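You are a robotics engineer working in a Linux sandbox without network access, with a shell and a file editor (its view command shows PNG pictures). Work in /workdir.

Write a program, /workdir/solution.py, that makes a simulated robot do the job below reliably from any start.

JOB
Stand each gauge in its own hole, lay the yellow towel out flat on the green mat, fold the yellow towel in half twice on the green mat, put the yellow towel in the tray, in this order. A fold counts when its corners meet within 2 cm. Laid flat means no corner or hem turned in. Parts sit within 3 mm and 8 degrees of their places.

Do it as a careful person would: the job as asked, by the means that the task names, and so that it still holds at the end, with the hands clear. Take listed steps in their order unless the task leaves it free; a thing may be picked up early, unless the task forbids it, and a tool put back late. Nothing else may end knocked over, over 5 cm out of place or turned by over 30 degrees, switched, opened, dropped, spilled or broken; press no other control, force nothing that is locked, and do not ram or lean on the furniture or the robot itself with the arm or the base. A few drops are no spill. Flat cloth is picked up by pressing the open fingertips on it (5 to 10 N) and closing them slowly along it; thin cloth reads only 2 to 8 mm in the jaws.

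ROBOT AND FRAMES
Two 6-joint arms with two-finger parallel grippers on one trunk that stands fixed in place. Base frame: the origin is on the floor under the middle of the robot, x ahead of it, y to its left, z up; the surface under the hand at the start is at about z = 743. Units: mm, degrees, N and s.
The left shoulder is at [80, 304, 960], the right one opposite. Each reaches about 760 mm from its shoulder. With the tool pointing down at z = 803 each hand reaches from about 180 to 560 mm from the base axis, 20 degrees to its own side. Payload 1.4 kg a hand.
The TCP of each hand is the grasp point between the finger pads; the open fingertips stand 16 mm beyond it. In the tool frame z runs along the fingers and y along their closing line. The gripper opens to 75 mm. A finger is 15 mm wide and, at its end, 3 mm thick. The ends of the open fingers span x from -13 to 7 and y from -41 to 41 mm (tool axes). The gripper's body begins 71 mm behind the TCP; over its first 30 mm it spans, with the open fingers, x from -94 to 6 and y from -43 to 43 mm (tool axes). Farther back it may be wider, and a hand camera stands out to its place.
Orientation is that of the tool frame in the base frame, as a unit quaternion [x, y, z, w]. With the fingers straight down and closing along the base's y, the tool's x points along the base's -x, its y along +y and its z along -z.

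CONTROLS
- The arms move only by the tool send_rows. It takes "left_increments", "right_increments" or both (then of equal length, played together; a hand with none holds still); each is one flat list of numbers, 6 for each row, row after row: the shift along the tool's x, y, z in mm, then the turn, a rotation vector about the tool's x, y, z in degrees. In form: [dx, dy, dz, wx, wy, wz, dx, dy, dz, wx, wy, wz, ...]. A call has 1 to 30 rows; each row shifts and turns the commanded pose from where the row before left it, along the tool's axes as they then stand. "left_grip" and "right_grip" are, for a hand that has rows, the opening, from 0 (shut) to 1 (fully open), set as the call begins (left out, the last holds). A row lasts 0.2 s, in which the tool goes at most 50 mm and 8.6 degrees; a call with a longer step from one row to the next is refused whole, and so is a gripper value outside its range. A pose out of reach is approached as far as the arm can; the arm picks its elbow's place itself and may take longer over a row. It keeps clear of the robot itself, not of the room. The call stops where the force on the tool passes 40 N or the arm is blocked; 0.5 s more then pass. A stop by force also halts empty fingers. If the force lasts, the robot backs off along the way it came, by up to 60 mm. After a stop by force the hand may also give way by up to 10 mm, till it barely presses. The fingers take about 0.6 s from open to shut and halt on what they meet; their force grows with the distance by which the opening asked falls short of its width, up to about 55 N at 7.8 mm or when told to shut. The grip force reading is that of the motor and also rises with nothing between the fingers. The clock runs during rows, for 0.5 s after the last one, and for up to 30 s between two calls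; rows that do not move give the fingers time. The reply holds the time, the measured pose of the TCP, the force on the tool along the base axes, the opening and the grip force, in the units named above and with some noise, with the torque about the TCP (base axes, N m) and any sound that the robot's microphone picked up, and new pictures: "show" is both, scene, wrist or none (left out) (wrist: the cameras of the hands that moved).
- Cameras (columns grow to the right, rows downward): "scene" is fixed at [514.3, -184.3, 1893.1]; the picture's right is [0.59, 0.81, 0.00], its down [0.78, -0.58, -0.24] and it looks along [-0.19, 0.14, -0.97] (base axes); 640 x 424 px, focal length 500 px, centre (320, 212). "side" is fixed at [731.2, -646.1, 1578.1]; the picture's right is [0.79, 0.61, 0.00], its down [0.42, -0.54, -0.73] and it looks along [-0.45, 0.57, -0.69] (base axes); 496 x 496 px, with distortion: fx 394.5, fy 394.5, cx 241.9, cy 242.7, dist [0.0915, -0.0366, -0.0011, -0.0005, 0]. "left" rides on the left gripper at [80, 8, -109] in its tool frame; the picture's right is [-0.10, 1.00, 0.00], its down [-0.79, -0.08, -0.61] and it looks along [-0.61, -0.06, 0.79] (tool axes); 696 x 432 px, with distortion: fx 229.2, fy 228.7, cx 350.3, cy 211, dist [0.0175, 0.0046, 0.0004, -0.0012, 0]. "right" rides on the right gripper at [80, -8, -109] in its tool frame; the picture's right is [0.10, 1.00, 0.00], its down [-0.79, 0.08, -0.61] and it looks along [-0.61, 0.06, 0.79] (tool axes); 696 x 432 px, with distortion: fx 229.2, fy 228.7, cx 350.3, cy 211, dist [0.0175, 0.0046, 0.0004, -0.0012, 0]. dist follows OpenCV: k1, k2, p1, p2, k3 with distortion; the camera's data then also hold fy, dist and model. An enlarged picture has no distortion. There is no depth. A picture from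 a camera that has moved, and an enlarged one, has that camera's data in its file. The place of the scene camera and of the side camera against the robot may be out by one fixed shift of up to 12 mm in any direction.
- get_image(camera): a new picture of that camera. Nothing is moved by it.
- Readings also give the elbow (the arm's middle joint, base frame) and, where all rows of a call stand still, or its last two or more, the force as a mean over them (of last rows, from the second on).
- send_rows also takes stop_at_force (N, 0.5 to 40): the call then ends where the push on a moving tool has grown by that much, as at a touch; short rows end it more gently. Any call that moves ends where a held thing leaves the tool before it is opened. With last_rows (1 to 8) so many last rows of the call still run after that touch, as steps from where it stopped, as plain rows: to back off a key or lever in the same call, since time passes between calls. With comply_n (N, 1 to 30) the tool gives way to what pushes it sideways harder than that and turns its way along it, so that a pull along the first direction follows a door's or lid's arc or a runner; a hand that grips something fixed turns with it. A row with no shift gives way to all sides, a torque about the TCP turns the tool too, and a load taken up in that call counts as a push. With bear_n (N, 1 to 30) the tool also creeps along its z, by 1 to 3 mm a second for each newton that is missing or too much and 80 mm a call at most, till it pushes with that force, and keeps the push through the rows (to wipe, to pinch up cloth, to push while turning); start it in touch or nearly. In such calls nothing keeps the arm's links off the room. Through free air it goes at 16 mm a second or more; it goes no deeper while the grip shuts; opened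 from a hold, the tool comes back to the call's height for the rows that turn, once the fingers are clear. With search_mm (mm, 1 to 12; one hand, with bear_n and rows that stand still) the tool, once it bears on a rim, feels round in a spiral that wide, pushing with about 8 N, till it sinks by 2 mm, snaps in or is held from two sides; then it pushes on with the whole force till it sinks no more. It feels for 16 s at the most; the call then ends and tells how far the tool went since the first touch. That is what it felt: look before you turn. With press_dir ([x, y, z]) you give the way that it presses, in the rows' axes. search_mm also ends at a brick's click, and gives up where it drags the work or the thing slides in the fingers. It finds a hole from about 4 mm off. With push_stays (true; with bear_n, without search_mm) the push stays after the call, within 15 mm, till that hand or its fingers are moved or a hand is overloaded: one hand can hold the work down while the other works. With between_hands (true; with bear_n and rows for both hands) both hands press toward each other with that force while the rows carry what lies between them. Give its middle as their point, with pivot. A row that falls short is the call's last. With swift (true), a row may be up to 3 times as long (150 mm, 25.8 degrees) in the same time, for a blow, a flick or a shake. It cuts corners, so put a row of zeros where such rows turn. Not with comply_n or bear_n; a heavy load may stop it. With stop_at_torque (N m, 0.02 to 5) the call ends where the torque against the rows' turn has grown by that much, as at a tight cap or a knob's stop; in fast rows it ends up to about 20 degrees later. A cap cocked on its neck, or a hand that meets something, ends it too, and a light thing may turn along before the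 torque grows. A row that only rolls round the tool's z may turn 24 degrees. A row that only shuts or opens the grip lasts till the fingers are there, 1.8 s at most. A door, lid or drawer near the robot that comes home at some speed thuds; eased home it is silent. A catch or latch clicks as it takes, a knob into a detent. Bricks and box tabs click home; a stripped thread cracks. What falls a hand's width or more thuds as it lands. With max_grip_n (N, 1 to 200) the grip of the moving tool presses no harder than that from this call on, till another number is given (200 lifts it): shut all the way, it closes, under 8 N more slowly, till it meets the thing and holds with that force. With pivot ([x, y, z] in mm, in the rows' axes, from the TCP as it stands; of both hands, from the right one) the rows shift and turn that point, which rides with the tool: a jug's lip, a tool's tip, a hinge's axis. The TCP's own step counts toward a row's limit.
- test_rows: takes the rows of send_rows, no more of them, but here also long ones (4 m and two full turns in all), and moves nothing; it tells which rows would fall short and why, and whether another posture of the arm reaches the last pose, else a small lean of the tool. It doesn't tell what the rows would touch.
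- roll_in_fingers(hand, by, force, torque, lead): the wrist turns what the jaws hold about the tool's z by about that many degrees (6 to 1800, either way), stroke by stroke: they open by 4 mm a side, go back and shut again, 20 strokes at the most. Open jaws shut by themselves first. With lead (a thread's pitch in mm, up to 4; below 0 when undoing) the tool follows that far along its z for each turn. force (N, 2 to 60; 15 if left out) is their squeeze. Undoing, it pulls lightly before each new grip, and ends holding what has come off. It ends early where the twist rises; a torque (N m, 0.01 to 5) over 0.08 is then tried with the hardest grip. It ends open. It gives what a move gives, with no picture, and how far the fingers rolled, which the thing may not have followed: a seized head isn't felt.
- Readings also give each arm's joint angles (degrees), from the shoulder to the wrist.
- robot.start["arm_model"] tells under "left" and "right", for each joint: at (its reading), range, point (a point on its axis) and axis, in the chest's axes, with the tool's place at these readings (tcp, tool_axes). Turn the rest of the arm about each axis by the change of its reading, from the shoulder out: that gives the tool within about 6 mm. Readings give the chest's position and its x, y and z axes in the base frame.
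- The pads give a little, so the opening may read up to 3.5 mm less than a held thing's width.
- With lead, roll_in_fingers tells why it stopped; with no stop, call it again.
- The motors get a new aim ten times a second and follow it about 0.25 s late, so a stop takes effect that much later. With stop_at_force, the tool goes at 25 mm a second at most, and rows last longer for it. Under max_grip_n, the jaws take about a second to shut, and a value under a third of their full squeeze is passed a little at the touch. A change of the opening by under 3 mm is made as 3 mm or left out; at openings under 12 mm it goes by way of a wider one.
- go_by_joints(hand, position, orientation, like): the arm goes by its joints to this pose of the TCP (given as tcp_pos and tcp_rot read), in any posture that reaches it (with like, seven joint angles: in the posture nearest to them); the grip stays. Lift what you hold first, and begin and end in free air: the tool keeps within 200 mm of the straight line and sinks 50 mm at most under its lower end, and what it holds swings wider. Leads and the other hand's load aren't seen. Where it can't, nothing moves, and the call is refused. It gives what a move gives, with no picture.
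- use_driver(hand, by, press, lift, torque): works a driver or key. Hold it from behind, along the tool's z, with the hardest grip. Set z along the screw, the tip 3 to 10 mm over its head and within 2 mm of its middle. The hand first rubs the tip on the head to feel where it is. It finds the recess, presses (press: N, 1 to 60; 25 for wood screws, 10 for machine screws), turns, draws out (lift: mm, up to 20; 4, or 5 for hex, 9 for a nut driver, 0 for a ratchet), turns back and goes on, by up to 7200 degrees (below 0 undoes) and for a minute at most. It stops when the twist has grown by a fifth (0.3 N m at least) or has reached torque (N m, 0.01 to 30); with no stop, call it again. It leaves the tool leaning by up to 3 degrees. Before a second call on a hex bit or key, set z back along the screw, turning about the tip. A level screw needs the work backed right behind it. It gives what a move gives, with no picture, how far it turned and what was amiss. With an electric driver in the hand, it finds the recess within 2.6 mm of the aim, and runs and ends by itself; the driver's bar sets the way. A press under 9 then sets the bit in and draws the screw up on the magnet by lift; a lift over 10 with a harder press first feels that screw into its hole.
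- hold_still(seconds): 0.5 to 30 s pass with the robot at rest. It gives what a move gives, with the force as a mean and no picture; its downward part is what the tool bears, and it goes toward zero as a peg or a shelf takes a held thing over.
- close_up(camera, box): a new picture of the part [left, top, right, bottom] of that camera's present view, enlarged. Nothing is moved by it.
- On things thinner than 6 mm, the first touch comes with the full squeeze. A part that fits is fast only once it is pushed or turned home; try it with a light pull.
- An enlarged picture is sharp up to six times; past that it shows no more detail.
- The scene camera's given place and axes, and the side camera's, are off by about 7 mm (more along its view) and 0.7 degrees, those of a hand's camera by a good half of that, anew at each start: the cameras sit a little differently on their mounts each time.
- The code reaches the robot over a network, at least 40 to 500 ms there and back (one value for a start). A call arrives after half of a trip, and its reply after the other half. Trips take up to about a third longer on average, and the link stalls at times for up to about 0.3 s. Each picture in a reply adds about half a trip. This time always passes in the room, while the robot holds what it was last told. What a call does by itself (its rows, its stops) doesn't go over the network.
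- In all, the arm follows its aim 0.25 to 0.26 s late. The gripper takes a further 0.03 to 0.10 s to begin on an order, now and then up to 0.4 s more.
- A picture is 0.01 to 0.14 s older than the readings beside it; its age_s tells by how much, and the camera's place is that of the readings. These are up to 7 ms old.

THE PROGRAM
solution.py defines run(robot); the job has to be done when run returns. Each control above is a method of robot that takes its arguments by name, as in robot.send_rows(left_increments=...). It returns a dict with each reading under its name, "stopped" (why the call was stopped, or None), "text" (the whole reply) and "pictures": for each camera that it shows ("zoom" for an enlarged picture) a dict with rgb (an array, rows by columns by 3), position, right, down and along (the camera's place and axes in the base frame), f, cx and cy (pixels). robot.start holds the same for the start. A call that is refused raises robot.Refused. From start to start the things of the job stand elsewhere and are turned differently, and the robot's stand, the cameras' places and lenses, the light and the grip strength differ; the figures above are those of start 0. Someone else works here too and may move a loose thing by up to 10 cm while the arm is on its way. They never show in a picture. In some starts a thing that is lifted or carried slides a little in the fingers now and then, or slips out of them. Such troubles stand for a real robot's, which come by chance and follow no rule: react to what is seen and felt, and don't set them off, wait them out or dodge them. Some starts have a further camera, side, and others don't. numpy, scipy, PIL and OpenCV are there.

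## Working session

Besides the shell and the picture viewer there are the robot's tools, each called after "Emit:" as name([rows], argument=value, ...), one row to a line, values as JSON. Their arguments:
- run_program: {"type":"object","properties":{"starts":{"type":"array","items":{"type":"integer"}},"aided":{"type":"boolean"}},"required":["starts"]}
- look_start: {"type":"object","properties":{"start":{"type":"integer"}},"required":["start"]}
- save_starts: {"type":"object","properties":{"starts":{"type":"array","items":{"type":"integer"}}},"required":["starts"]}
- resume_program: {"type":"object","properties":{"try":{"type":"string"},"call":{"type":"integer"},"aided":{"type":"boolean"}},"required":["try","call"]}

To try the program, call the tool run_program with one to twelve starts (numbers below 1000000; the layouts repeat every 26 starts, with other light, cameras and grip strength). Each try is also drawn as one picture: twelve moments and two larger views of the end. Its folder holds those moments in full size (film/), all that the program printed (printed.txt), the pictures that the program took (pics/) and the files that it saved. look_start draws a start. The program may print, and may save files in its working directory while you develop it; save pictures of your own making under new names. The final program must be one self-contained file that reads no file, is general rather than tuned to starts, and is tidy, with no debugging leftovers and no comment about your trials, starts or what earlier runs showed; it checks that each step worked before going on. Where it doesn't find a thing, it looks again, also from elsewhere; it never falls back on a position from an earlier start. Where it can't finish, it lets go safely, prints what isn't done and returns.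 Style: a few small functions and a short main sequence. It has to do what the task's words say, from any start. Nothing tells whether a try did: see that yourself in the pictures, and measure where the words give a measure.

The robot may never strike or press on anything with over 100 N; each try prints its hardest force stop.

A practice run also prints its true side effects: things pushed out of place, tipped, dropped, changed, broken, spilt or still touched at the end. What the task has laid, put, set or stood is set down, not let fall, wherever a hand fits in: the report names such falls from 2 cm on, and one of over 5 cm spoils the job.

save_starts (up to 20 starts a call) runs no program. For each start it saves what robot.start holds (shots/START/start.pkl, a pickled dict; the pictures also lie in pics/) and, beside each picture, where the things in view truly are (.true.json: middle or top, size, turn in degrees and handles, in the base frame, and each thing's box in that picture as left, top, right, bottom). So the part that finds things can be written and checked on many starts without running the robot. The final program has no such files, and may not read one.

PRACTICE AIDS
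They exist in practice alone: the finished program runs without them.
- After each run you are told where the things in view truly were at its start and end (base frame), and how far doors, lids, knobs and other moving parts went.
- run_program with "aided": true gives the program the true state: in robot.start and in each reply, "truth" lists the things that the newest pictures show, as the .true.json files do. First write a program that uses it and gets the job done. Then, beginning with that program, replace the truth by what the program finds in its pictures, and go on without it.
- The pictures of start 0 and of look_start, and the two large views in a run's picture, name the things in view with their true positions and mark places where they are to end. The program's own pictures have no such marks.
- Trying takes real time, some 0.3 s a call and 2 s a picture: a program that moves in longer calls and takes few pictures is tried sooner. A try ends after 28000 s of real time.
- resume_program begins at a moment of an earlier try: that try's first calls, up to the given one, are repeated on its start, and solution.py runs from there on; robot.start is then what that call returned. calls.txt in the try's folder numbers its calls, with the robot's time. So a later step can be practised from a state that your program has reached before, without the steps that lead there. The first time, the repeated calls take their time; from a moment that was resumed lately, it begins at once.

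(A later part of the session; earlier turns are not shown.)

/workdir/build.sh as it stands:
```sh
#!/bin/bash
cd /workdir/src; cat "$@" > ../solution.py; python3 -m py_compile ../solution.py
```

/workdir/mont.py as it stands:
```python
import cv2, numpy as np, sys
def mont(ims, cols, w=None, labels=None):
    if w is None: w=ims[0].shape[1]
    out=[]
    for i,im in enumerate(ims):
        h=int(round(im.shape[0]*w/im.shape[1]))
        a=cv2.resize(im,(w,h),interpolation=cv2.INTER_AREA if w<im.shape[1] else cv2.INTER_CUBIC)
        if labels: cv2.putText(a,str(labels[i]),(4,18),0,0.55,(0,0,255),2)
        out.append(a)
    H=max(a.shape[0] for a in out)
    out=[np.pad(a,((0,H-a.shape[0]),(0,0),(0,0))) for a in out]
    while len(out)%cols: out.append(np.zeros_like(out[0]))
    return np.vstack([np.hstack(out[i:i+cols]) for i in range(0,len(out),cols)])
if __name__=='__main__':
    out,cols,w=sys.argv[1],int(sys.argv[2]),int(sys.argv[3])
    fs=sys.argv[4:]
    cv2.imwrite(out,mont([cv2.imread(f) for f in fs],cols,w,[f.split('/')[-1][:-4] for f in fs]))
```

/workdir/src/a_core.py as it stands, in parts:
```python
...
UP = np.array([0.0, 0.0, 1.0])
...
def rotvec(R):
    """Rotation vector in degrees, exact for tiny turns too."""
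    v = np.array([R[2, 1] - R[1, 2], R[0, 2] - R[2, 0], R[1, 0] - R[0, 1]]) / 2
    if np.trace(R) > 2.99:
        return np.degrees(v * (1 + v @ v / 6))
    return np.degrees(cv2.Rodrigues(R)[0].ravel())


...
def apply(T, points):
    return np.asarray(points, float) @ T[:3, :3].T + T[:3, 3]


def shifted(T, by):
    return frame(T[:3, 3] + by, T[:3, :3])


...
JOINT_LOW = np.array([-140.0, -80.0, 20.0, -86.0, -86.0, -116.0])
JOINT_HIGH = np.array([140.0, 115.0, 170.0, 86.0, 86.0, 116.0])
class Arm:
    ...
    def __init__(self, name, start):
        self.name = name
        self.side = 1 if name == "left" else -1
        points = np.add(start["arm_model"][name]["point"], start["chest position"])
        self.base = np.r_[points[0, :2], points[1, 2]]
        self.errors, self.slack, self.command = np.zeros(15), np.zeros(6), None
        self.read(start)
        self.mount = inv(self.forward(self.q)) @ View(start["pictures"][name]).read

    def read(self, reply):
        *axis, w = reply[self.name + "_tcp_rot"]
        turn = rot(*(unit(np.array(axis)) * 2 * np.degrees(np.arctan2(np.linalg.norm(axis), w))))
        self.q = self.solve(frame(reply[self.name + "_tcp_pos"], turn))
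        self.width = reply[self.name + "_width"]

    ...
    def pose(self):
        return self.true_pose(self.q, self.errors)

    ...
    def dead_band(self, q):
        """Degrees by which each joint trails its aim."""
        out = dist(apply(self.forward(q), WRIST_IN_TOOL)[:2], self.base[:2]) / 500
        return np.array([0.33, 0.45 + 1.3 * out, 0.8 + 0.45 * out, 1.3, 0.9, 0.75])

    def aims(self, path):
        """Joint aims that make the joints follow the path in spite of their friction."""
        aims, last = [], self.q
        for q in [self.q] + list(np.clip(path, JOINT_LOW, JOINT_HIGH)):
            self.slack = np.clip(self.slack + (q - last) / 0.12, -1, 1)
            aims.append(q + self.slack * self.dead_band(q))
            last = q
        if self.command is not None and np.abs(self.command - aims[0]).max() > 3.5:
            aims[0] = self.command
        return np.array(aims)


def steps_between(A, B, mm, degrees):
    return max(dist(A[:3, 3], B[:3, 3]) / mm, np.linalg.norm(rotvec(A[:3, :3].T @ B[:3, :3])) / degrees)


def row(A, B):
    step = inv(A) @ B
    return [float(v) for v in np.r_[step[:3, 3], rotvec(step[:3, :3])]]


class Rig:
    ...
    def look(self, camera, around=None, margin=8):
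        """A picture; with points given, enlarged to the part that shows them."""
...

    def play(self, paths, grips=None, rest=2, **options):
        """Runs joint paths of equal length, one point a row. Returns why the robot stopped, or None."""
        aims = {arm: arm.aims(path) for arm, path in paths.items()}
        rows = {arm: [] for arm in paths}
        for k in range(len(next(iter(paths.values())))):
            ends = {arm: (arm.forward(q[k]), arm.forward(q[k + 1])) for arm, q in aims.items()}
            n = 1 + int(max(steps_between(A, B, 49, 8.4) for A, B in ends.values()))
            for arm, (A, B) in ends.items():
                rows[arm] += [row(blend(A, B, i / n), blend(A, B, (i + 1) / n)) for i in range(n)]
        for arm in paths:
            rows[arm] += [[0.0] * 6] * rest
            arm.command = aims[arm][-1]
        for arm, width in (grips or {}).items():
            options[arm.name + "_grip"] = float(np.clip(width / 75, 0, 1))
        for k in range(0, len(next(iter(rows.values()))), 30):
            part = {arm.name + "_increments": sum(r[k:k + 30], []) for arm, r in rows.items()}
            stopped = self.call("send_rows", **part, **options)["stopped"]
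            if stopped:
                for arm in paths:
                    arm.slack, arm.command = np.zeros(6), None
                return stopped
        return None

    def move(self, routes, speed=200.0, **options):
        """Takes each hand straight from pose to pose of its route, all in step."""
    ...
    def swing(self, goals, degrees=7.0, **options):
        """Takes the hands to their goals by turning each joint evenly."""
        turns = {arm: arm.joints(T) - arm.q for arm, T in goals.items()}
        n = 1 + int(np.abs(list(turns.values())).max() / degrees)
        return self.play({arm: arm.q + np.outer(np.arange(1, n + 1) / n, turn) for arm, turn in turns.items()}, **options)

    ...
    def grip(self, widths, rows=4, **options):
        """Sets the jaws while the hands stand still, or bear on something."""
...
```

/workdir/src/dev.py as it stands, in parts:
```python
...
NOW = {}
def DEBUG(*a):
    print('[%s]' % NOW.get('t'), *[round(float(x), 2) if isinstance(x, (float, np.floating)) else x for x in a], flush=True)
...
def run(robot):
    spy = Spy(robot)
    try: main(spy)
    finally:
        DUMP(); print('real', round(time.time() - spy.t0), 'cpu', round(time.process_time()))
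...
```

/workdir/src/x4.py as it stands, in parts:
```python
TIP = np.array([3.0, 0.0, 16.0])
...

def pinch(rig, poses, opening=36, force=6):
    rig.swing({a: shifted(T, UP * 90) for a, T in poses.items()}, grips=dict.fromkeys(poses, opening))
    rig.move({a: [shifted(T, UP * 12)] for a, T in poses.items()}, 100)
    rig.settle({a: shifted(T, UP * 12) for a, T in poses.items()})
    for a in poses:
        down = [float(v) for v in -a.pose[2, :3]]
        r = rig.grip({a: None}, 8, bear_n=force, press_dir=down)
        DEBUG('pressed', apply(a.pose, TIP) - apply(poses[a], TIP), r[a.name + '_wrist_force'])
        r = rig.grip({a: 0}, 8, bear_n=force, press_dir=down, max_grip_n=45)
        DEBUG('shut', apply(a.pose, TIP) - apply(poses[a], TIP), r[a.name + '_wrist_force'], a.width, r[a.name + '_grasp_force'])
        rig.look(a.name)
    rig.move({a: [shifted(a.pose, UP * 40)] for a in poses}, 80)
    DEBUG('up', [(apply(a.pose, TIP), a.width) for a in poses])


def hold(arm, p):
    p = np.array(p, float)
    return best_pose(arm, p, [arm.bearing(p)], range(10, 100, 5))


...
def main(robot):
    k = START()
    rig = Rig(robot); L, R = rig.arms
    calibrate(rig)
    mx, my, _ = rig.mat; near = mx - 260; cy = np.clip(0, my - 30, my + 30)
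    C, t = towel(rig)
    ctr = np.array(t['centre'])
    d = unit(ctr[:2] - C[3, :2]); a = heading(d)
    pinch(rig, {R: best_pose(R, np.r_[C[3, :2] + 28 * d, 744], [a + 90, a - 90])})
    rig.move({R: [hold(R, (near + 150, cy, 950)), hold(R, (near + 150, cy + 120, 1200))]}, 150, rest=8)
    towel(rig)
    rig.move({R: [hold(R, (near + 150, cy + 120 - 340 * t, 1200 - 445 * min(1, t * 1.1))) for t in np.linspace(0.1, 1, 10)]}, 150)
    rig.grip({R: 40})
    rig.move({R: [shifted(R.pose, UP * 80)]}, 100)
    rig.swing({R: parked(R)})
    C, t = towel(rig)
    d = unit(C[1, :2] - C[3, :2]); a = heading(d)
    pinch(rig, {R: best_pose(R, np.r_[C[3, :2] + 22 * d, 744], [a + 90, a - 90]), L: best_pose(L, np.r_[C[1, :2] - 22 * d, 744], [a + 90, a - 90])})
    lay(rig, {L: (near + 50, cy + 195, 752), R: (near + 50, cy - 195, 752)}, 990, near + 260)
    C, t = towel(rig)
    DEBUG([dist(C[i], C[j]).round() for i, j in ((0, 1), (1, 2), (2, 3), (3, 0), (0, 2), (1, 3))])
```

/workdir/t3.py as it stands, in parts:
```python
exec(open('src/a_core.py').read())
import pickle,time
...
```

Emit:
run_program(starts=[1,6,13], aided=true)

```text
start 1: the program crashed; ended at 60 s after 35 calls; force stops 0; side effects: none; picture: runs/009_start1/film.png
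truly, at the start (base frame, mm): oak block middle [567.0, 305.0, 755.0], turned -156.0 degrees; sixteen millimetre gauge middle [442.0, 327.0, 771.0], turned 140.0 degrees; twenty millimetre gauge middle [265.0, 307.0, 771.0], turned -77.0 degrees; twenty-four millimetre gauge middle [373.0, 345.0, 771.0], turned -66.0 degrees; twenty-eight millimetre gauge middle [537.0, 422.0, 771.0], turned 25.0 degrees; thirty-two millimetre gauge middle [388.0, 421.0, 771.0], turned -86.0 degrees; thirty-six millimetre gauge middle [250.0, 229.0, 771.0], turned 156.0 degrees; forty millimetre gauge middle [322.0, 278.0, 771.0], turned -43.0 degrees; yellow towel middle [374.0, -144.0, 764.0], its own corners [[379.0, -191.0, 744.0], [462.0, -206.0, 772.0], [487.0, -156.0, 744.0], [315.0, -13.0, 744.0]], 28% lying open; green mat top [505.0, -50.0, 743.0], turned -90.0 degrees; tray top [420.0, -435.0, 744.0], turned -90.0 degrees
truly, at the end (base frame, mm): oak block middle [567.0, 305.0, 755.0], turned -156.0 degrees; sixteen millimetre gauge middle [442.0, 327.0, 771.0], turned 140.0 degrees; twenty millimetre gauge middle [265.0, 307.0, 771.0], turned -77.0 degrees; twenty-four millimetre gauge middle [373.0, 345.0, 771.0], turned -66.0 degrees; twenty-eight millimetre gauge middle [537.0, 422.0, 771.0], turned 25.0 degrees; thirty-two millimetre gauge middle [388.0, 421.0, 771.0], turned -86.0 degrees; thirty-six millimetre gauge middle [250.0, 229.0, 771.0], turned 156.0 degrees; forty millimetre gauge middle [322.0, 278.0, 771.0], turned -43.0 degrees; yellow towel middle [375.0, -155.0, 762.0], its own corners [[381.0, -208.0, 744.0], [478.0, -219.0, 759.0], [488.0, -162.0, 744.0], [314.0, -13.0, 744.0]], 31% lying open; green mat top [505.0, -50.0, 743.0], turned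 -90.0 degrees; tray top [420.0, -435.0, 744.0], turned -90.0 degrees; tray middle [420.0, -435.0, 755.0], turned -90.0 degrees
[15 19s] calib [ 0.5  0.1  0.1 -0.1 -2.9  0.1  1.5  4.6 -0.9  2.2  0.9  4.2 -0.2 -0.1 -0. ] [-0.2 -0.1  0.1  0.2 -0.2  0.7  0.   2.7 -1.3 -0.8  1.1 -5.   0.  -0.1  0.2] [505.9 -50.2  -0.2] 0.7 [np.int64(5), np.int64(5)]
[17 24s] scene [-2.   3.5  6.1  0.2  0.5 -0.5] 0.22 221
[18 24s] side [ 0.   9.3 -8.2 -0.1 -0.1  0.5] 0.13 186
[19 24s] towel [[379, -191, 744], [462, -206, 772], [487, -156, 744], [315, -13, 744]] 0.28
[25 36s] pressed [6.6 6.3 5. ] [-0.3, -0.5, 2.5]
[26 39s] shut [ 6.7  6.4 -0.3] [-2.0, -1.9, 9.2] 0.0 0.0
[28 41s] up [(array([330.1, -35.3, 760.6]), 0.0)]
[30 47s] towel [[379, -191, 744], [462, -206, 772], [487, -156, 744], [314, -13, 744]] 0.28
[35 60s] towel [[381, -208, 744], [478, -219, 759], [488, -162, 744], [314, -13, 744]] 0.31
real 87 cpu 2
Traceback (most recent call last):
  File "solution.py", line 531, in run
    try: main(spy)
         ~~~~^^^^^
  File "solution.py", line 609, in main
    pinch(rig, {R: best_pose(R, np.r_[C[3, :2] + 22 * d, 744], [a + 90, a - 90]), L: best_pose(L, np.r_[C[1, :2] - 22 * d, 744], [a + 90, a - 90])})
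                                                                                     ~~~~~~~~~^^^^^^^^^^^^^^^^^^^^^^^^^^^^^^^^^^^^^^^^^^^^^^^^^^^^
  File "solution.py", line 557, in best_pose
    raise Failed('reach')
<run_path>.Failed: reach

start 6: the program crashed; ended at 67 s after 33 calls; force stops 0; side effects: none; picture: runs/009_start6/film.png
truly, at the start (base frame, mm): oak block middle [615.0, 263.0, 755.0], turned -90.0 degrees; sixteen millimetre gauge middle [431.0, 281.0, 771.0], turned 95.0 degrees; twenty millimetre gauge middle [317.0, 196.0, 771.0], turned -107.0 degrees; twenty-four millimetre gauge middle [493.0, 272.0, 771.0], turned -29.0 degrees; twenty-eight millimetre gauge middle [437.0, 342.0, 771.0], turned 105.0 degrees; thirty-two millimetre gauge middle [457.0, 448.0, 771.0], turned -61.0 degrees; thirty-six millimetre gauge middle [323.0, 372.0, 771.0], turned 26.0 degrees; forty millimetre gauge middle [342.0, 262.0, 771.0], turned -32.0 degrees; yellow towel middle [394.0, -228.0, 760.0], its own corners [[396.0, -276.0, 744.0], [481.0, -288.0, 772.0], [519.0, -178.0, 744.0], [282.0, -127.0, 744.0]], 32% lying open; green mat top [505.0, -100.0, 743.0], turned -90.0 degrees; tray top [420.0, -485.0, 744.0], turned -90.0 degrees
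truly, at the end (base frame, mm): oak block middle [615.0, 263.0, 755.0], turned -90.0 degrees; sixteen millimetre gauge middle [431.0, 281.0, 771.0], turned 95.0 degrees; twenty millimetre gauge middle [317.0, 196.0, 771.0], turned -107.0 degrees; twenty-four millimetre gauge middle [493.0, 272.0, 771.0], turned -29.0 degrees; twenty-eight millimetre gauge middle [437.0, 342.0, 771.0], turned 105.0 degrees; thirty-two millimetre gauge middle [457.0, 448.0, 771.0], turned -61.0 degrees; thirty-six millimetre gauge middle [323.0, 372.0, 771.0], turned 26.0 degrees; forty millimetre gauge middle [342.0, 262.0, 771.0], turned -32.0 degrees; yellow towel middle [395.0, -246.0, 756.0], its own corners [[404.0, -300.0, 744.0], [483.0, -300.0, 769.0], [525.0, -186.0, 744.0], [282.0, -143.0, 744.0]], 34% lying open; green mat top [505.0, -100.0, 743.0], turned -90.0 degrees; tray top [420.0, -485.0, 744.0], turned -90.0 degrees; tray middle [420.0, -485.0, 755.0], turned -90.0 degrees
[15 21s] calib [ 0.2  0.2  0.2  2.1 -0.1 -0.6  9.7  0.1 -2.   1.5  0.   3.9 -0.5  0.2  0.2] [-0.1 -0.1  0.1  2.1 -0.3 -1.1  7.9 -0.5 -2.3  0.   4.9 -4.9  0.  -0.2 -0.7] [ 505.1 -101.9   -0.2] 0.79 [np.int64(5), np.int64(5)]
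[17 27s] scene [  6.6   2.8 -22.5   0.4  -0.2  -0.6] 0.2 146
[18 27s] side [-7.   5.7 -5.7  0.2  0.3  0.1] 0.1 185
[19 27s] towel [[396, -276, 744], [481, -288, 772], [519, -178, 744], [282, -127, 744]] 0.32
[23 40s] pressed [4.2 3.3 5.6] [0.4, 0.3, 3.6]
[24 43s] shut [ 2.1  1.7 -1.7] [-2.0, -1.5, 10.2] 0.0 20.5
[26 45s] up [(array([ 306.1, -143.9,  767.8]), 0.0)]
[28 52s] towel [[396, -276, 744], [481, -288, 772], [519, -178, 744], [282, -127, 744]] 0.32
[33 66s] towel [[404, -300, 744], [483, -300, 769], [525, -186, 744], [282, -143, 744]] 0.34
real 99 cpu 2
Traceback (most recent call last):
  File "solution.py", line 531, in run
    try: main(spy)
         ~~~~^^^^^
  File "solution.py", line 609, in main
    pinch(rig, {R: best_pose(R, np.r_[C[3, :2] + 22 * d, 744], [a + 90, a - 90]), L: best_pose(L, np.r_[C[1, :2] - 22 * d, 744], [a + 90, a - 90])})
                                                                                     ~~~~~~~~~^^^^^^^^^^^^^^^^^^^^^^^^^^^^^^^^^^^^^^^^^^^^^^^^^^^^
  File "solution.py", line 557, in best_pose
    raise Failed('reach')
<run_path>.Failed: reach

start 13: the program crashed; ended at 69 s after 35 calls; force stops 0; side effects: none; picture: runs/009_start13/film.png
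truly, at the start (base frame, mm): oak block middle [553.0, 317.0, 755.0], turned 92.0 degrees; sixteen millimetre gauge middle [440.0, 242.0, 771.0], turned -73.0 degrees; twenty millimetre gauge middle [310.0, 320.0, 771.0], turned 160.0 degrees; twenty-four millimetre gauge middle [392.0, 318.0, 771.0], turned 79.0 degrees; twenty-eight millimetre gauge middle [457.0, 431.0, 771.0], turned -36.0 degrees; thirty-two millimetre gauge middle [310.0, 250.0, 771.0], turned 96.0 degrees; thirty-six millimetre gauge middle [358.0, 398.0, 771.0], turned -135.0 degrees; forty millimetre gauge middle [450.0, 342.0, 771.0], turned 140.0 degrees; yellow towel middle [435.0, -195.0, 763.0], its own corners [[442.0, -240.0, 744.0], [541.0, -229.0, 744.0], [540.0, -217.0, 744.0], [363.0, -87.0, 744.0]], 27% lying open; green mat top [555.0, -50.0, 743.0], turned -90.0 degrees; tray top [470.0, -435.0, 744.0], turned -90.0 degrees
truly, at the end (base frame, mm): oak block middle [553.0, 317.0, 755.0], turned 92.0 degrees; sixteen millimetre gauge middle [440.0, 242.0, 771.0], turned -73.0 degrees; twenty millimetre gauge middle [310.0, 320.0, 771.0], turned 160.0 degrees; twenty-four millimetre gauge middle [392.0, 318.0, 771.0], turned 79.0 degrees; twenty-eight millimetre gauge middle [457.0, 431.0, 771.0], turned -36.0 degrees; thirty-two millimetre gauge middle [310.0, 250.0, 771.0], turned 96.0 degrees; thirty-six millimetre gauge middle [358.0, 398.0, 771.0], turned -135.0 degrees; forty millimetre gauge middle [450.0, 342.0, 771.0], turned 140.0 degrees; yellow towel middle [444.0, -213.0, 757.0], its own corners [[444.0, -249.0, 744.0], [552.0, -244.0, 744.0], [555.0, -266.0, 744.0], [376.0, -95.0, 744.0]], 27% lying open; green mat top [555.0, -50.0, 743.0], turned -90.0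 degrees; tray top [470.0, -435.0, 744.0], turned -90.0 degrees; tray middle [470.0, -435.0, 755.0], turned -90.0 degrees
[15 22s] calib [-0.3 -0.   0.1  1.3  2.6 -4.9  4.  -7.3 -2.6  3.6  1.2  1.8 -0.1  0.1 -0.1] [ 0.1 -0.2  0.1  2.  -1.1 -2.2  9.  -0.3 -2.4  3.2  2.2 -1.9 -0.1  0.  -0. ] [556.4 -50.3   0.1] 0.83 [np.int64(5), np.int64(5)]
[17 28s] scene [-13.6   8.7   8.    0.5   0.2  -0.4] 0.08 272
[18 28s] side [-4.5 -5.2 -1.5  0.1  0.   0.4] 0.13 223
[19 28s] towel [[442, -240, 744], [541, -229, 744], [540, -217, 744], [363, -87, 744]] 0.27
[25 42s] pressed [11.   6.6 10.3] [-6.4, -3.5, 3.1]
[26 45s] shut [10.8  7.4 -0.6] [-10.1, -6.4, 8.5] 0.0 31.0
[28 47s] up [(array([ 394.2, -101.6,  763.9]), 0.0)]
[30 53s] towel [[442, -240, 744], [541, -229, 744], [540, -217, 744], [364, -86, 744]] 0.27
[35 68s] towel [[444, -249, 744], [552, -244, 744], [555, -266, 744], [376, -95, 744]] 0.27
real 101 cpu 2
Traceback (most recent call last):
  File "solution.py", line 531, in run
    try: main(spy)
         ~~~~^^^^^
  File "solution.py", line 609, in main
    pinch(rig, {R: best_pose(R, np.r_[C[3, :2] + 22 * d, 744], [a + 90, a - 90]), L: best_pose(L, np.r_[C[1, :2] - 22 * d, 744], [a + 90, a - 90])})
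                                                                                     ~~~~~~~~~^^^^^^^^^^^^^^^^^^^^^^^^^^^^^^^^^^^^^^^^^^^^^^^^^^^^
  File "solution.py", line 557, in best_pose
    raise Failed('reach')
<run_path>.Failed: reach
```

```bash
cd /workdir && python3 - <<'EOF'
s=open('src/a_core.py').read()
a=s.index('    def aims(self, path):'); b=s.index('def steps_between')
s=s[:a]+'''    def aims(self, path):
        """Joint aims that make the joints follow the path in spite of their friction and sag."""
        lead = self.q + self.slack * self.dead_band(self.q)
        if self.command is None:
            self.command = lead
        if not self.pressing:
            self.sag = np.clip(self.command - lead, -3.5, 3.5)
        aims, last = [self.command], self.q
        for q in np.clip(path, JOINT_LOW, JOINT_HIGH):
            self.slack = np.clip(self.slack + (q - last) / 0.12, -1, 1)
            aims.append(q + self.slack * self.dead_band(q) + self.sag)
            last = q
        self.command = aims[-1]
        return aims

    def lose_track(self):
        """After a stop or a move by force the robot has set the aim itself."""
        self.slack, self.command, self.pressing = np.zeros(6), None, False


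'''+s[b:]
s=s.replace('''        self.errors, self.slack, self.command = np.zeros(15), np.zeros(6), None
''','''        self.errors, self.sag = np.zeros(15), np.zeros(6)
        self.lose_track()
''')
s=s.replace("def play(self, paths, grips=None, rest=2, **options):","def play(self, paths, grips=None, rest=2, pressing=False, **options):")
s=s.replace("            arm.command = aims[arm][-1]\n","            arm.pressing = pressing\n")
s=s.replace("arm.slack, arm.command = np.zeros(6), None\n","arm.lose_track()\n")
open('src/a_core.py','w').write(s)
s=open('src/x4.py').read()
a=s.index('def pinch'); b=s.index('def hold')
s=s[:a]+'''def pinch(rig, poses, opening=36, depth=12):
    rig.swing({a: shifted(T, UP * 90) for a, T in poses.items()}, grips=dict.fromkeys(poses, opening))
    rig.move({a: [shifted(T, UP * 40)] for a, T in poses.items()}, 100)
    rig.move({a: [shifted(T, UP * 12)] for a, T in poses.items()}, 60)
    DEBUG('above', [apply(a.pose, TIP) - apply(poses[a], TIP) for a in poses], [NOW['reply'][a.name + '_wrist_force'] for a in poses])
    rig.move({a: [shifted(T, UP * -depth)] for a, T in poses.items()}, 40, pressing=True)
    for a in poses:
        DEBUG('pressed', apply(a.pose, TIP) - apply(poses[a], TIP), rotvec(poses[a][:3, :3].T @ a.pose[:3, :3]), NOW['reply'][a.name + '_wrist_force'])
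    r = rig.grip(dict.fromkeys(poses, 0), 10, max_grip_n=45)
    for a in poses:
        DEBUG('shut', apply(a.pose, TIP) - apply(poses[a], TIP), r[a.name + '_wrist_force'], a.width, r[a.name + '_grasp_force'])
        rig.look(a.name)
    rig.move({a: [shifted(a.pose, UP * 40)] for a in poses}, 80)
    DEBUG('up', [(apply(a.pose, TIP), a.width) for a in poses])


'''+s[b:]
s=s.replace("    rig.move({R: [hold(R, (near + 150, cy, 950))","    if R.width < 1: return\n    rig.move({R: [hold(R, (near + 150, cy, 950))")
open('src/x4.py','w').write(s)
EOF
./build.sh a_core.py b_calib.py dev.py x4.py
```

```text
(no output)
```

Emit:
run_program(starts=[1,6,13], aided=true)

```text
start 1: the program ran to its end; ended at 100 s after 51 calls; force stops 0; side effects: none; picture: runs/010_start1/film.png
truly, at the start (base frame, mm): oak block middle [567.0, 305.0, 755.0], turned -156.0 degrees; sixteen millimetre gauge middle [442.0, 327.0, 771.0], turned 140.0 degrees; twenty millimetre gauge middle [265.0, 307.0, 771.0], turned -77.0 degrees; twenty-four millimetre gauge middle [373.0, 345.0, 771.0], turned -66.0 degrees; twenty-eight millimetre gauge middle [537.0, 422.0, 771.0], turned 25.0 degrees; thirty-two millimetre gauge middle [388.0, 421.0, 771.0], turned -86.0 degrees; thirty-six millimetre gauge middle [250.0, 229.0, 771.0], turned 156.0 degrees; forty millimetre gauge middle [322.0, 278.0, 771.0], turned -43.0 degrees; yellow towel middle [374.0, -144.0, 764.0], its own corners [[379.0, -191.0, 744.0], [462.0, -206.0, 772.0], [487.0, -156.0, 744.0], [315.0, -13.0, 744.0]], 28% lying open; green mat top [505.0, -50.0, 743.0], turned -90.0 degrees; tray top [420.0, -435.0, 744.0], turned -90.0 degrees
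truly, at the end (base frame, mm): oak block middle [567.0, 305.0, 755.0], turned -156.0 degrees; sixteen millimetre gauge middle [442.0, 327.0, 771.0], turned 140.0 degrees; twenty millimetre gauge middle [265.0, 307.0, 771.0], turned -77.0 degrees; twenty-four millimetre gauge middle [373.0, 345.0, 771.0], turned -66.0 degrees; twenty-eight millimetre gauge middle [537.0, 422.0, 771.0], turned 25.0 degrees; thirty-two millimetre gauge middle [388.0, 421.0, 771.0], turned -86.0 degrees; thirty-six millimetre gauge middle [250.0, 229.0, 771.0], turned 156.0 degrees; forty millimetre gauge middle [322.0, 278.0, 771.0], turned -43.0 degrees; yellow towel middle [329.0, -30.0, 753.0], its own corners [[430.0, 16.0, 749.0], [269.0, 184.0, 747.0], [461.0, -45.0, 744.0], [303.0, -203.0, 745.0]], 46% lying open; green mat top [505.0, -50.0, 743.0], turned -90.0 degrees; tray top [420.0, -435.0, 744.0], turned -90.0 degrees; tray middle [420.0, -435.0, 755.0], turned -90.0 degrees
[15 19s] calib [ 0.5  0.2  0.1 -0.1 -2.9  0.1  1.4  4.6 -0.5  2.2  0.9  4.1 -0.2 -0.1 -0. ] [-0.2 -0.1  0.1  0.2 -0.3  0.7  0.2  2.8 -1.2 -0.8  1.  -5.1 -0.  -0.1  0.2] [506.  -50.3  -0.2] 0.7 [np.int64(5), np.int64(5)]
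[17 24s] scene [-1.8  3.9  6.1  0.2  0.5 -0.5] 0.24 215
[18 24s] side [-0.2  9.1 -8.4 -0.1 -0.1  0.5] 0.11 187
[19 24s] towel [[379, -191, 744], [462, -206, 772], [487, -156, 744], [315, -13, 744]] 0.28
[22 32s] above [array([ 1. , -0.5, 11.3])] [[0.3, 0.0, 3.8]]
[23 34s] pressed [-0.1 -0.3 -0.3] [ 0.  -0.1  0.1] [-1.0, -2.4, 11.0]
[24 38s] shut [-1.5  2.  -0.5] [-0.5, -0.9, 11.3] 2.1 59.0
[26 40s] up [(array([326.8, -34.9, 786.2]), 2.1)]
[28 45s] towel [[460, 138, 845], [369, 68, 784], [454, 111, 1041], [388, 107, 1189]] 0.12
[33 59s] towel [[436, 1, 746], [371, 49, 744], [437, -88, 745], [398, -219, 761]] 0.32
[36 68s] above [array([-1.1,  0.2, 12. ]), array([-0.8,  0.1, 14.4])] [[0.6, 0.7, 2.0], [0.2, 0.3, 3.2]]
[37 69s] pressed [ 0.5 -0.2 -1.1] [-0.  -0.2  0.1] [-2.5, 0.4, 9.5]
[37 69s] pressed [-0.8 -0.5  1.6] [0.4 0.1 0.6] [-3.3, 2.2, 10.6]
[38 73s] shut [ 0.4  3.  -0.9] [-5.6, -0.9, 11.0] 2.0 58.8
[39 73s] shut [-0.2 -5.5 -0.5] [-0.6, 1.7, 9.6] 2.2 58.4
[41 76s] up [(array([ 400.6, -193.4,  784.7]), 2.0), (array([376.4,  18.9, 783.3]), 2.2)]
[43 80s] towel [[467, 31, 769], [479, 175, 892], [564, -32, 903], [524, -184, 948]] 0.33
[51 99s] towel [[430, 16, 749], [269, 184, 747], [461, -45, 744], [303, -203, 745]] 0.46
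[51 99s] [np.float64(233.0), np.float64(299.0), np.float64(223.0), np.float64(253.0), np.float64(69.0), np.float64(388.0)]
real 231 cpu 2

start 6: the program ran to its end; ended at 106 s after 50 calls; force stops 0; side effects: none; picture: runs/010_start6/film.png
truly, at the start (base frame, mm): oak block middle [615.0, 263.0, 755.0], turned -90.0 degrees; sixteen millimetre gauge middle [431.0, 281.0, 771.0], turned 95.0 degrees; twenty millimetre gauge middle [317.0, 196.0, 771.0], turned -107.0 degrees; twenty-four millimetre gauge middle [493.0, 272.0, 771.0], turned -29.0 degrees; twenty-eight millimetre gauge middle [437.0, 342.0, 771.0], turned 105.0 degrees; thirty-two millimetre gauge middle [457.0, 448.0, 771.0], turned -61.0 degrees; thirty-six millimetre gauge middle [323.0, 372.0, 771.0], turned 26.0 degrees; forty millimetre gauge middle [342.0, 262.0, 771.0], turned -32.0 degrees; yellow towel middle [394.0, -228.0, 760.0], its own corners [[396.0, -276.0, 744.0], [481.0, -288.0, 772.0], [519.0, -178.0, 744.0], [282.0, -127.0, 744.0]], 32% lying open; green mat top [505.0, -100.0, 743.0], turned -90.0 degrees; tray top [420.0, -485.0, 744.0], turned -90.0 degrees
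truly, at the end (base frame, mm): oak block middle [615.0, 263.0, 755.0], turned -90.0 degrees; sixteen millimetre gauge middle [431.0, 281.0, 771.0], turned 95.0 degrees; twenty millimetre gauge middle [317.0, 196.0, 771.0], turned -107.0 degrees; twenty-four millimetre gauge middle [493.0, 272.0, 771.0], turned -29.0 degrees; twenty-eight millimetre gauge middle [437.0, 342.0, 771.0], turned 105.0 degrees; thirty-two millimetre gauge middle [457.0, 448.0, 771.0], turned -61.0 degrees; thirty-six millimetre gauge middle [323.0, 372.0, 771.0], turned 26.0 degrees; forty millimetre gauge middle [342.0, 262.0, 771.0], turned -32.0 degrees; yellow towel middle [346.0, -70.0, 753.0], its own corners [[410.0, 14.0, 744.0], [295.0, 141.0, 744.0], [465.0, -181.0, 744.0], [280.0, -284.0, 744.0]], 52% lying open; green mat top [505.0, -100.0, 743.0], turned -90.0 degrees; tray top [420.0, -485.0, 744.0], turned -90.0 degrees; tray middle [420.0, -485.0, 755.0], turned -90.0 degrees
[15 21s] calib [ 0.2  0.1  0.2  2.2 -0.1 -0.7 10.  -0.1 -2.5  1.5  0.1  3.9 -0.5  0.2  0.2] [-0.1 -0.1  0.1  2.1 -0.3 -1.   7.7 -0.4 -2.4  0.1  4.9 -4.8  0.  -0.2 -0.6] [ 505.2 -101.8   -0.3] 0.8 [np.int64(5), np.int64(5)]
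[17 27s] scene [  6.9   2.6 -22.5   0.4  -0.2  -0.6] 0.19 149
[18 27s] side [-6.9  6.  -5.7  0.3  0.3  0.1] 0.1 183
[19 27s] towel [[396, -276, 744], [481, -288, 772], [519, -178, 744], [282, -127, 744]] 0.32
[22 37s] above [array([-0.2, -0.6, 13.7])] [[0.7, -0.5, 3.3]]
[23 39s] pressed [-1.7 -1.4 -2. ] [0.  0.6 0. ] [0.0, -1.3, 14.4]
[24 43s] shut [-3.2  0.3 -2.1] [1.5, 0.8, 15.0] 2.2 55.3
[26 46s] up [(array([ 300.1, -145. ,  781.3]), 2.2)]
[28 52s] towel [[441, 18, 846], [378, 116, 790], [385, 3, 1035], [398, 58, 1193]] 0.12
[33 66s] towel [[406, -66, 744], [376, 99, 747], [400, -189, 744], [392, -330, 744]] 0.45
[36 75s] above [array([-0.3,  0.5, 12.3]), array([ 0.3, -0.4, 12.2])] [[0.9, -0.9, 4.3], [0.4, 0.2, 4.1]]
[37 77s] pressed [-0.1 -0.4 -2.3] [0.1 0.3 0. ] [1.1, -0.3, 11.4]
[37 77s] pressed [-0.2 -0.2 -2.9] [ 0.1  0.4 -0. ] [-0.4, -0.4, 8.1]
[38 80s] shut [-0.1 -2.4 -2.6] [0.3, 0.6, 10.7] 2.2 54.9
[39 80s] shut [ 0.  -3.  -3.2] [-0.9, -0.7, 9.3] 2.0 55.0
[41 84s] up [(array([ 392.3, -310.6,  783.2]), 2.2), (array([379.2,  73.1, 782.7]), 2.0)]
[43 88s] towel [[453, 16, 773], [512, 126, 985], [529, -178, 813], [511, -272, 979]] 0.32
[50 105s] towel [[410, 14, 744], [295, 141, 744], [465, -181, 744], [280, -284, 744]] 0.52
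[50 105s] [np.float64(171.0), np.float64(364.0), np.float64(212.0), np.float64(325.0), np.float64(203.0), np.float64(425.0)]
real 212 cpu 2

start 13: the program ran to its end; ended at 111 s after 51 calls; force stops 0; side effects: none; picture: runs/010_start13/film.png
truly, at the start (base frame, mm): oak block middle [553.0, 317.0, 755.0], turned 92.0 degrees; sixteen millimetre gauge middle [440.0, 242.0, 771.0], turned -73.0 degrees; twenty millimetre gauge middle [310.0, 320.0, 771.0], turned 160.0 degrees; twenty-four millimetre gauge middle [392.0, 318.0, 771.0], turned 79.0 degrees; twenty-eight millimetre gauge middle [457.0, 431.0, 771.0], turned -36.0 degrees; thirty-two millimetre gauge middle [310.0, 250.0, 771.0], turned 96.0 degrees; thirty-six millimetre gauge middle [358.0, 398.0, 771.0], turned -135.0 degrees; forty millimetre gauge middle [450.0, 342.0, 771.0], turned 140.0 degrees; yellow towel middle [435.0, -195.0, 763.0], its own corners [[442.0, -240.0, 744.0], [541.0, -229.0, 744.0], [540.0, -217.0, 744.0], [363.0, -87.0, 744.0]], 27% lying open; green mat top [555.0, -50.0, 743.0], turned -90.0 degrees; tray top [470.0, -435.0, 744.0], turned -90.0 degrees
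truly, at the end (base frame, mm): oak block middle [553.0, 317.0, 755.0], turned 92.0 degrees; sixteen millimetre gauge middle [440.0, 242.0, 771.0], turned -73.0 degrees; twenty millimetre gauge middle [310.0, 320.0, 771.0], turned 160.0 degrees; twenty-four millimetre gauge middle [392.0, 318.0, 771.0], turned 79.0 degrees; twenty-eight millimetre gauge middle [457.0, 431.0, 771.0], turned -36.0 degrees; thirty-two millimetre gauge middle [310.0, 250.0, 771.0], turned 96.0 degrees; thirty-six millimetre gauge middle [358.0, 398.0, 771.0], turned -135.0 degrees; forty millimetre gauge middle [450.0, 342.0, 771.0], turned 140.0 degrees; yellow towel middle [487.0, -73.0, 756.0], its own corners [[456.0, 15.0, 748.0], [512.0, 104.0, 745.0], [429.0, -40.0, 767.0], [449.0, -209.0, 754.0]], 32% lying open; green mat top [555.0, -50.0, 743.0], turned -90.0 degrees; tray top [470.0, -435.0, 744.0], turned -90.0 degrees; tray middle [470.0, -435.0, 755.0], turned -90.0 degrees
[15 22s] calib [-0.4 -0.1  0.1  1.4  2.6 -4.8  4.  -7.2 -3.2  3.6  1.2  1.9 -0.1  0.1 -0.1] [ 0.1 -0.1  0.1  1.8 -1.1 -2.2  8.7 -0.3 -2.2  3.   2.2 -1.7 -0.1  0.1  0. ] [556.4 -50.1   0.2] 0.82 [np.int64(5), np.int64(5)]
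[17 28s] scene [-12.9   8.6   8.1   0.5   0.2  -0.5] 0.07 271
[18 28s] side [-3.6 -5.3 -1.6  0.1 -0.   0.4] 0.13 224
[19 28s] towel [[442, -240, 744], [541, -229, 744], [540, -217, 744], [363, -87, 744]] 0.27
[22 38s] above [array([-1.7, -0.7, 11.1])] [[0.5, -0.6, 3.6]]
[23 39s] pressed [-2.2 -1.8 -0.7] [0.1 0.5 0. ] [-1.1, -2.3, 10.3]
[24 43s] shut [-3.5  0.2 -0.8] [-2.7, -1.9, 11.5] 2.2 43.3
[26 46s] up [(array([ 377.8, -109.3,  785.6]), 2.2)]
[28 51s] towel [[428, 113, 840], [500, 114, 768], [433, 162, 995], [438, 114, 1185]] 0.13
[33 66s] towel [[456, 15, 748], [508, 102, 746], [427, -34, 761], [447, -215, 751]] 0.32
[36 75s] above [array([ 1.5,  1.9, 12.2]), array([ 5.8, -1.9, 22.4])] [[-0.1, -1.5, 3.3], [-1.0, 0.4, 2.8]]
[37 78s] pressed [ 1.6  0.6 -0.2] [-0.   0.   0.1] [2.4, -0.4, 8.6]
[37 78s] pressed [-0.  -0.4 -2.7] [ 0.  -0.1  0.1] [10.6, -4.2, 8.7]
[38 85s] shut [ 2.8  2.9 -0.5] [-0.7, -0.3, 9.3] 0.0 15.0
[39 85s] shut [ 0.4  1.4 -2.7] [5.2, -1.2, 8.0] 0.0 9.6
[41 88s] STOPPED stopped in row 5 (left hand): the held thing left the tool; the commanded pose is now the measured one
[41 88s] up [(array([ 456.5, -190.1,  784.1]), 0.0), (array([508. ,  80.3, 781.5]), 0.0)]
[43 92s] towel [[456, 15, 748], [512, 104, 745], [429, -40, 767], [449, -209, 754]] 0.32
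[51 110s] towel [[456, 15, 748], [512, 104, 745], [429, -40, 767], [449, -209, 754]] 0.32
[51 110s] [np.float64(105.0), np.float64(168.0), np.float64(171.0), np.float64(224.0), np.float64(64.0), np.float64(319.0)]
real 184 cpu 2
```

```bash
cd /workdir && cat > last.py <<'EOF'
import sys, glob, cv2
from mont import mont
# last.py out cols width pattern n_skip run...
out,cols,w,pat,sl=sys.argv[1],int(sys.argv[2]),int(sys.argv[3]),sys.argv[4],sys.argv[5]
import re
fs=[]
for r in sys.argv[6:]:
    f=[x for x in sorted(glob.glob(f'runs/{r}/pics/*.png')) if re.search(pat,x.split('/')[-1])]
    fs+=eval('f['+sl+']')
cv2.imwrite(out,mont([cv2.imread(f) for f in fs],cols,w,[f.split('/')[1][9:]+' '+f.split('/')[-1][:-4] for f in fs]))
EOF
python3 last.py v/a.png 4 480 'scene|left|right' -7: 010_start1 010_start6 010_start13
```

```text
(no output)
```

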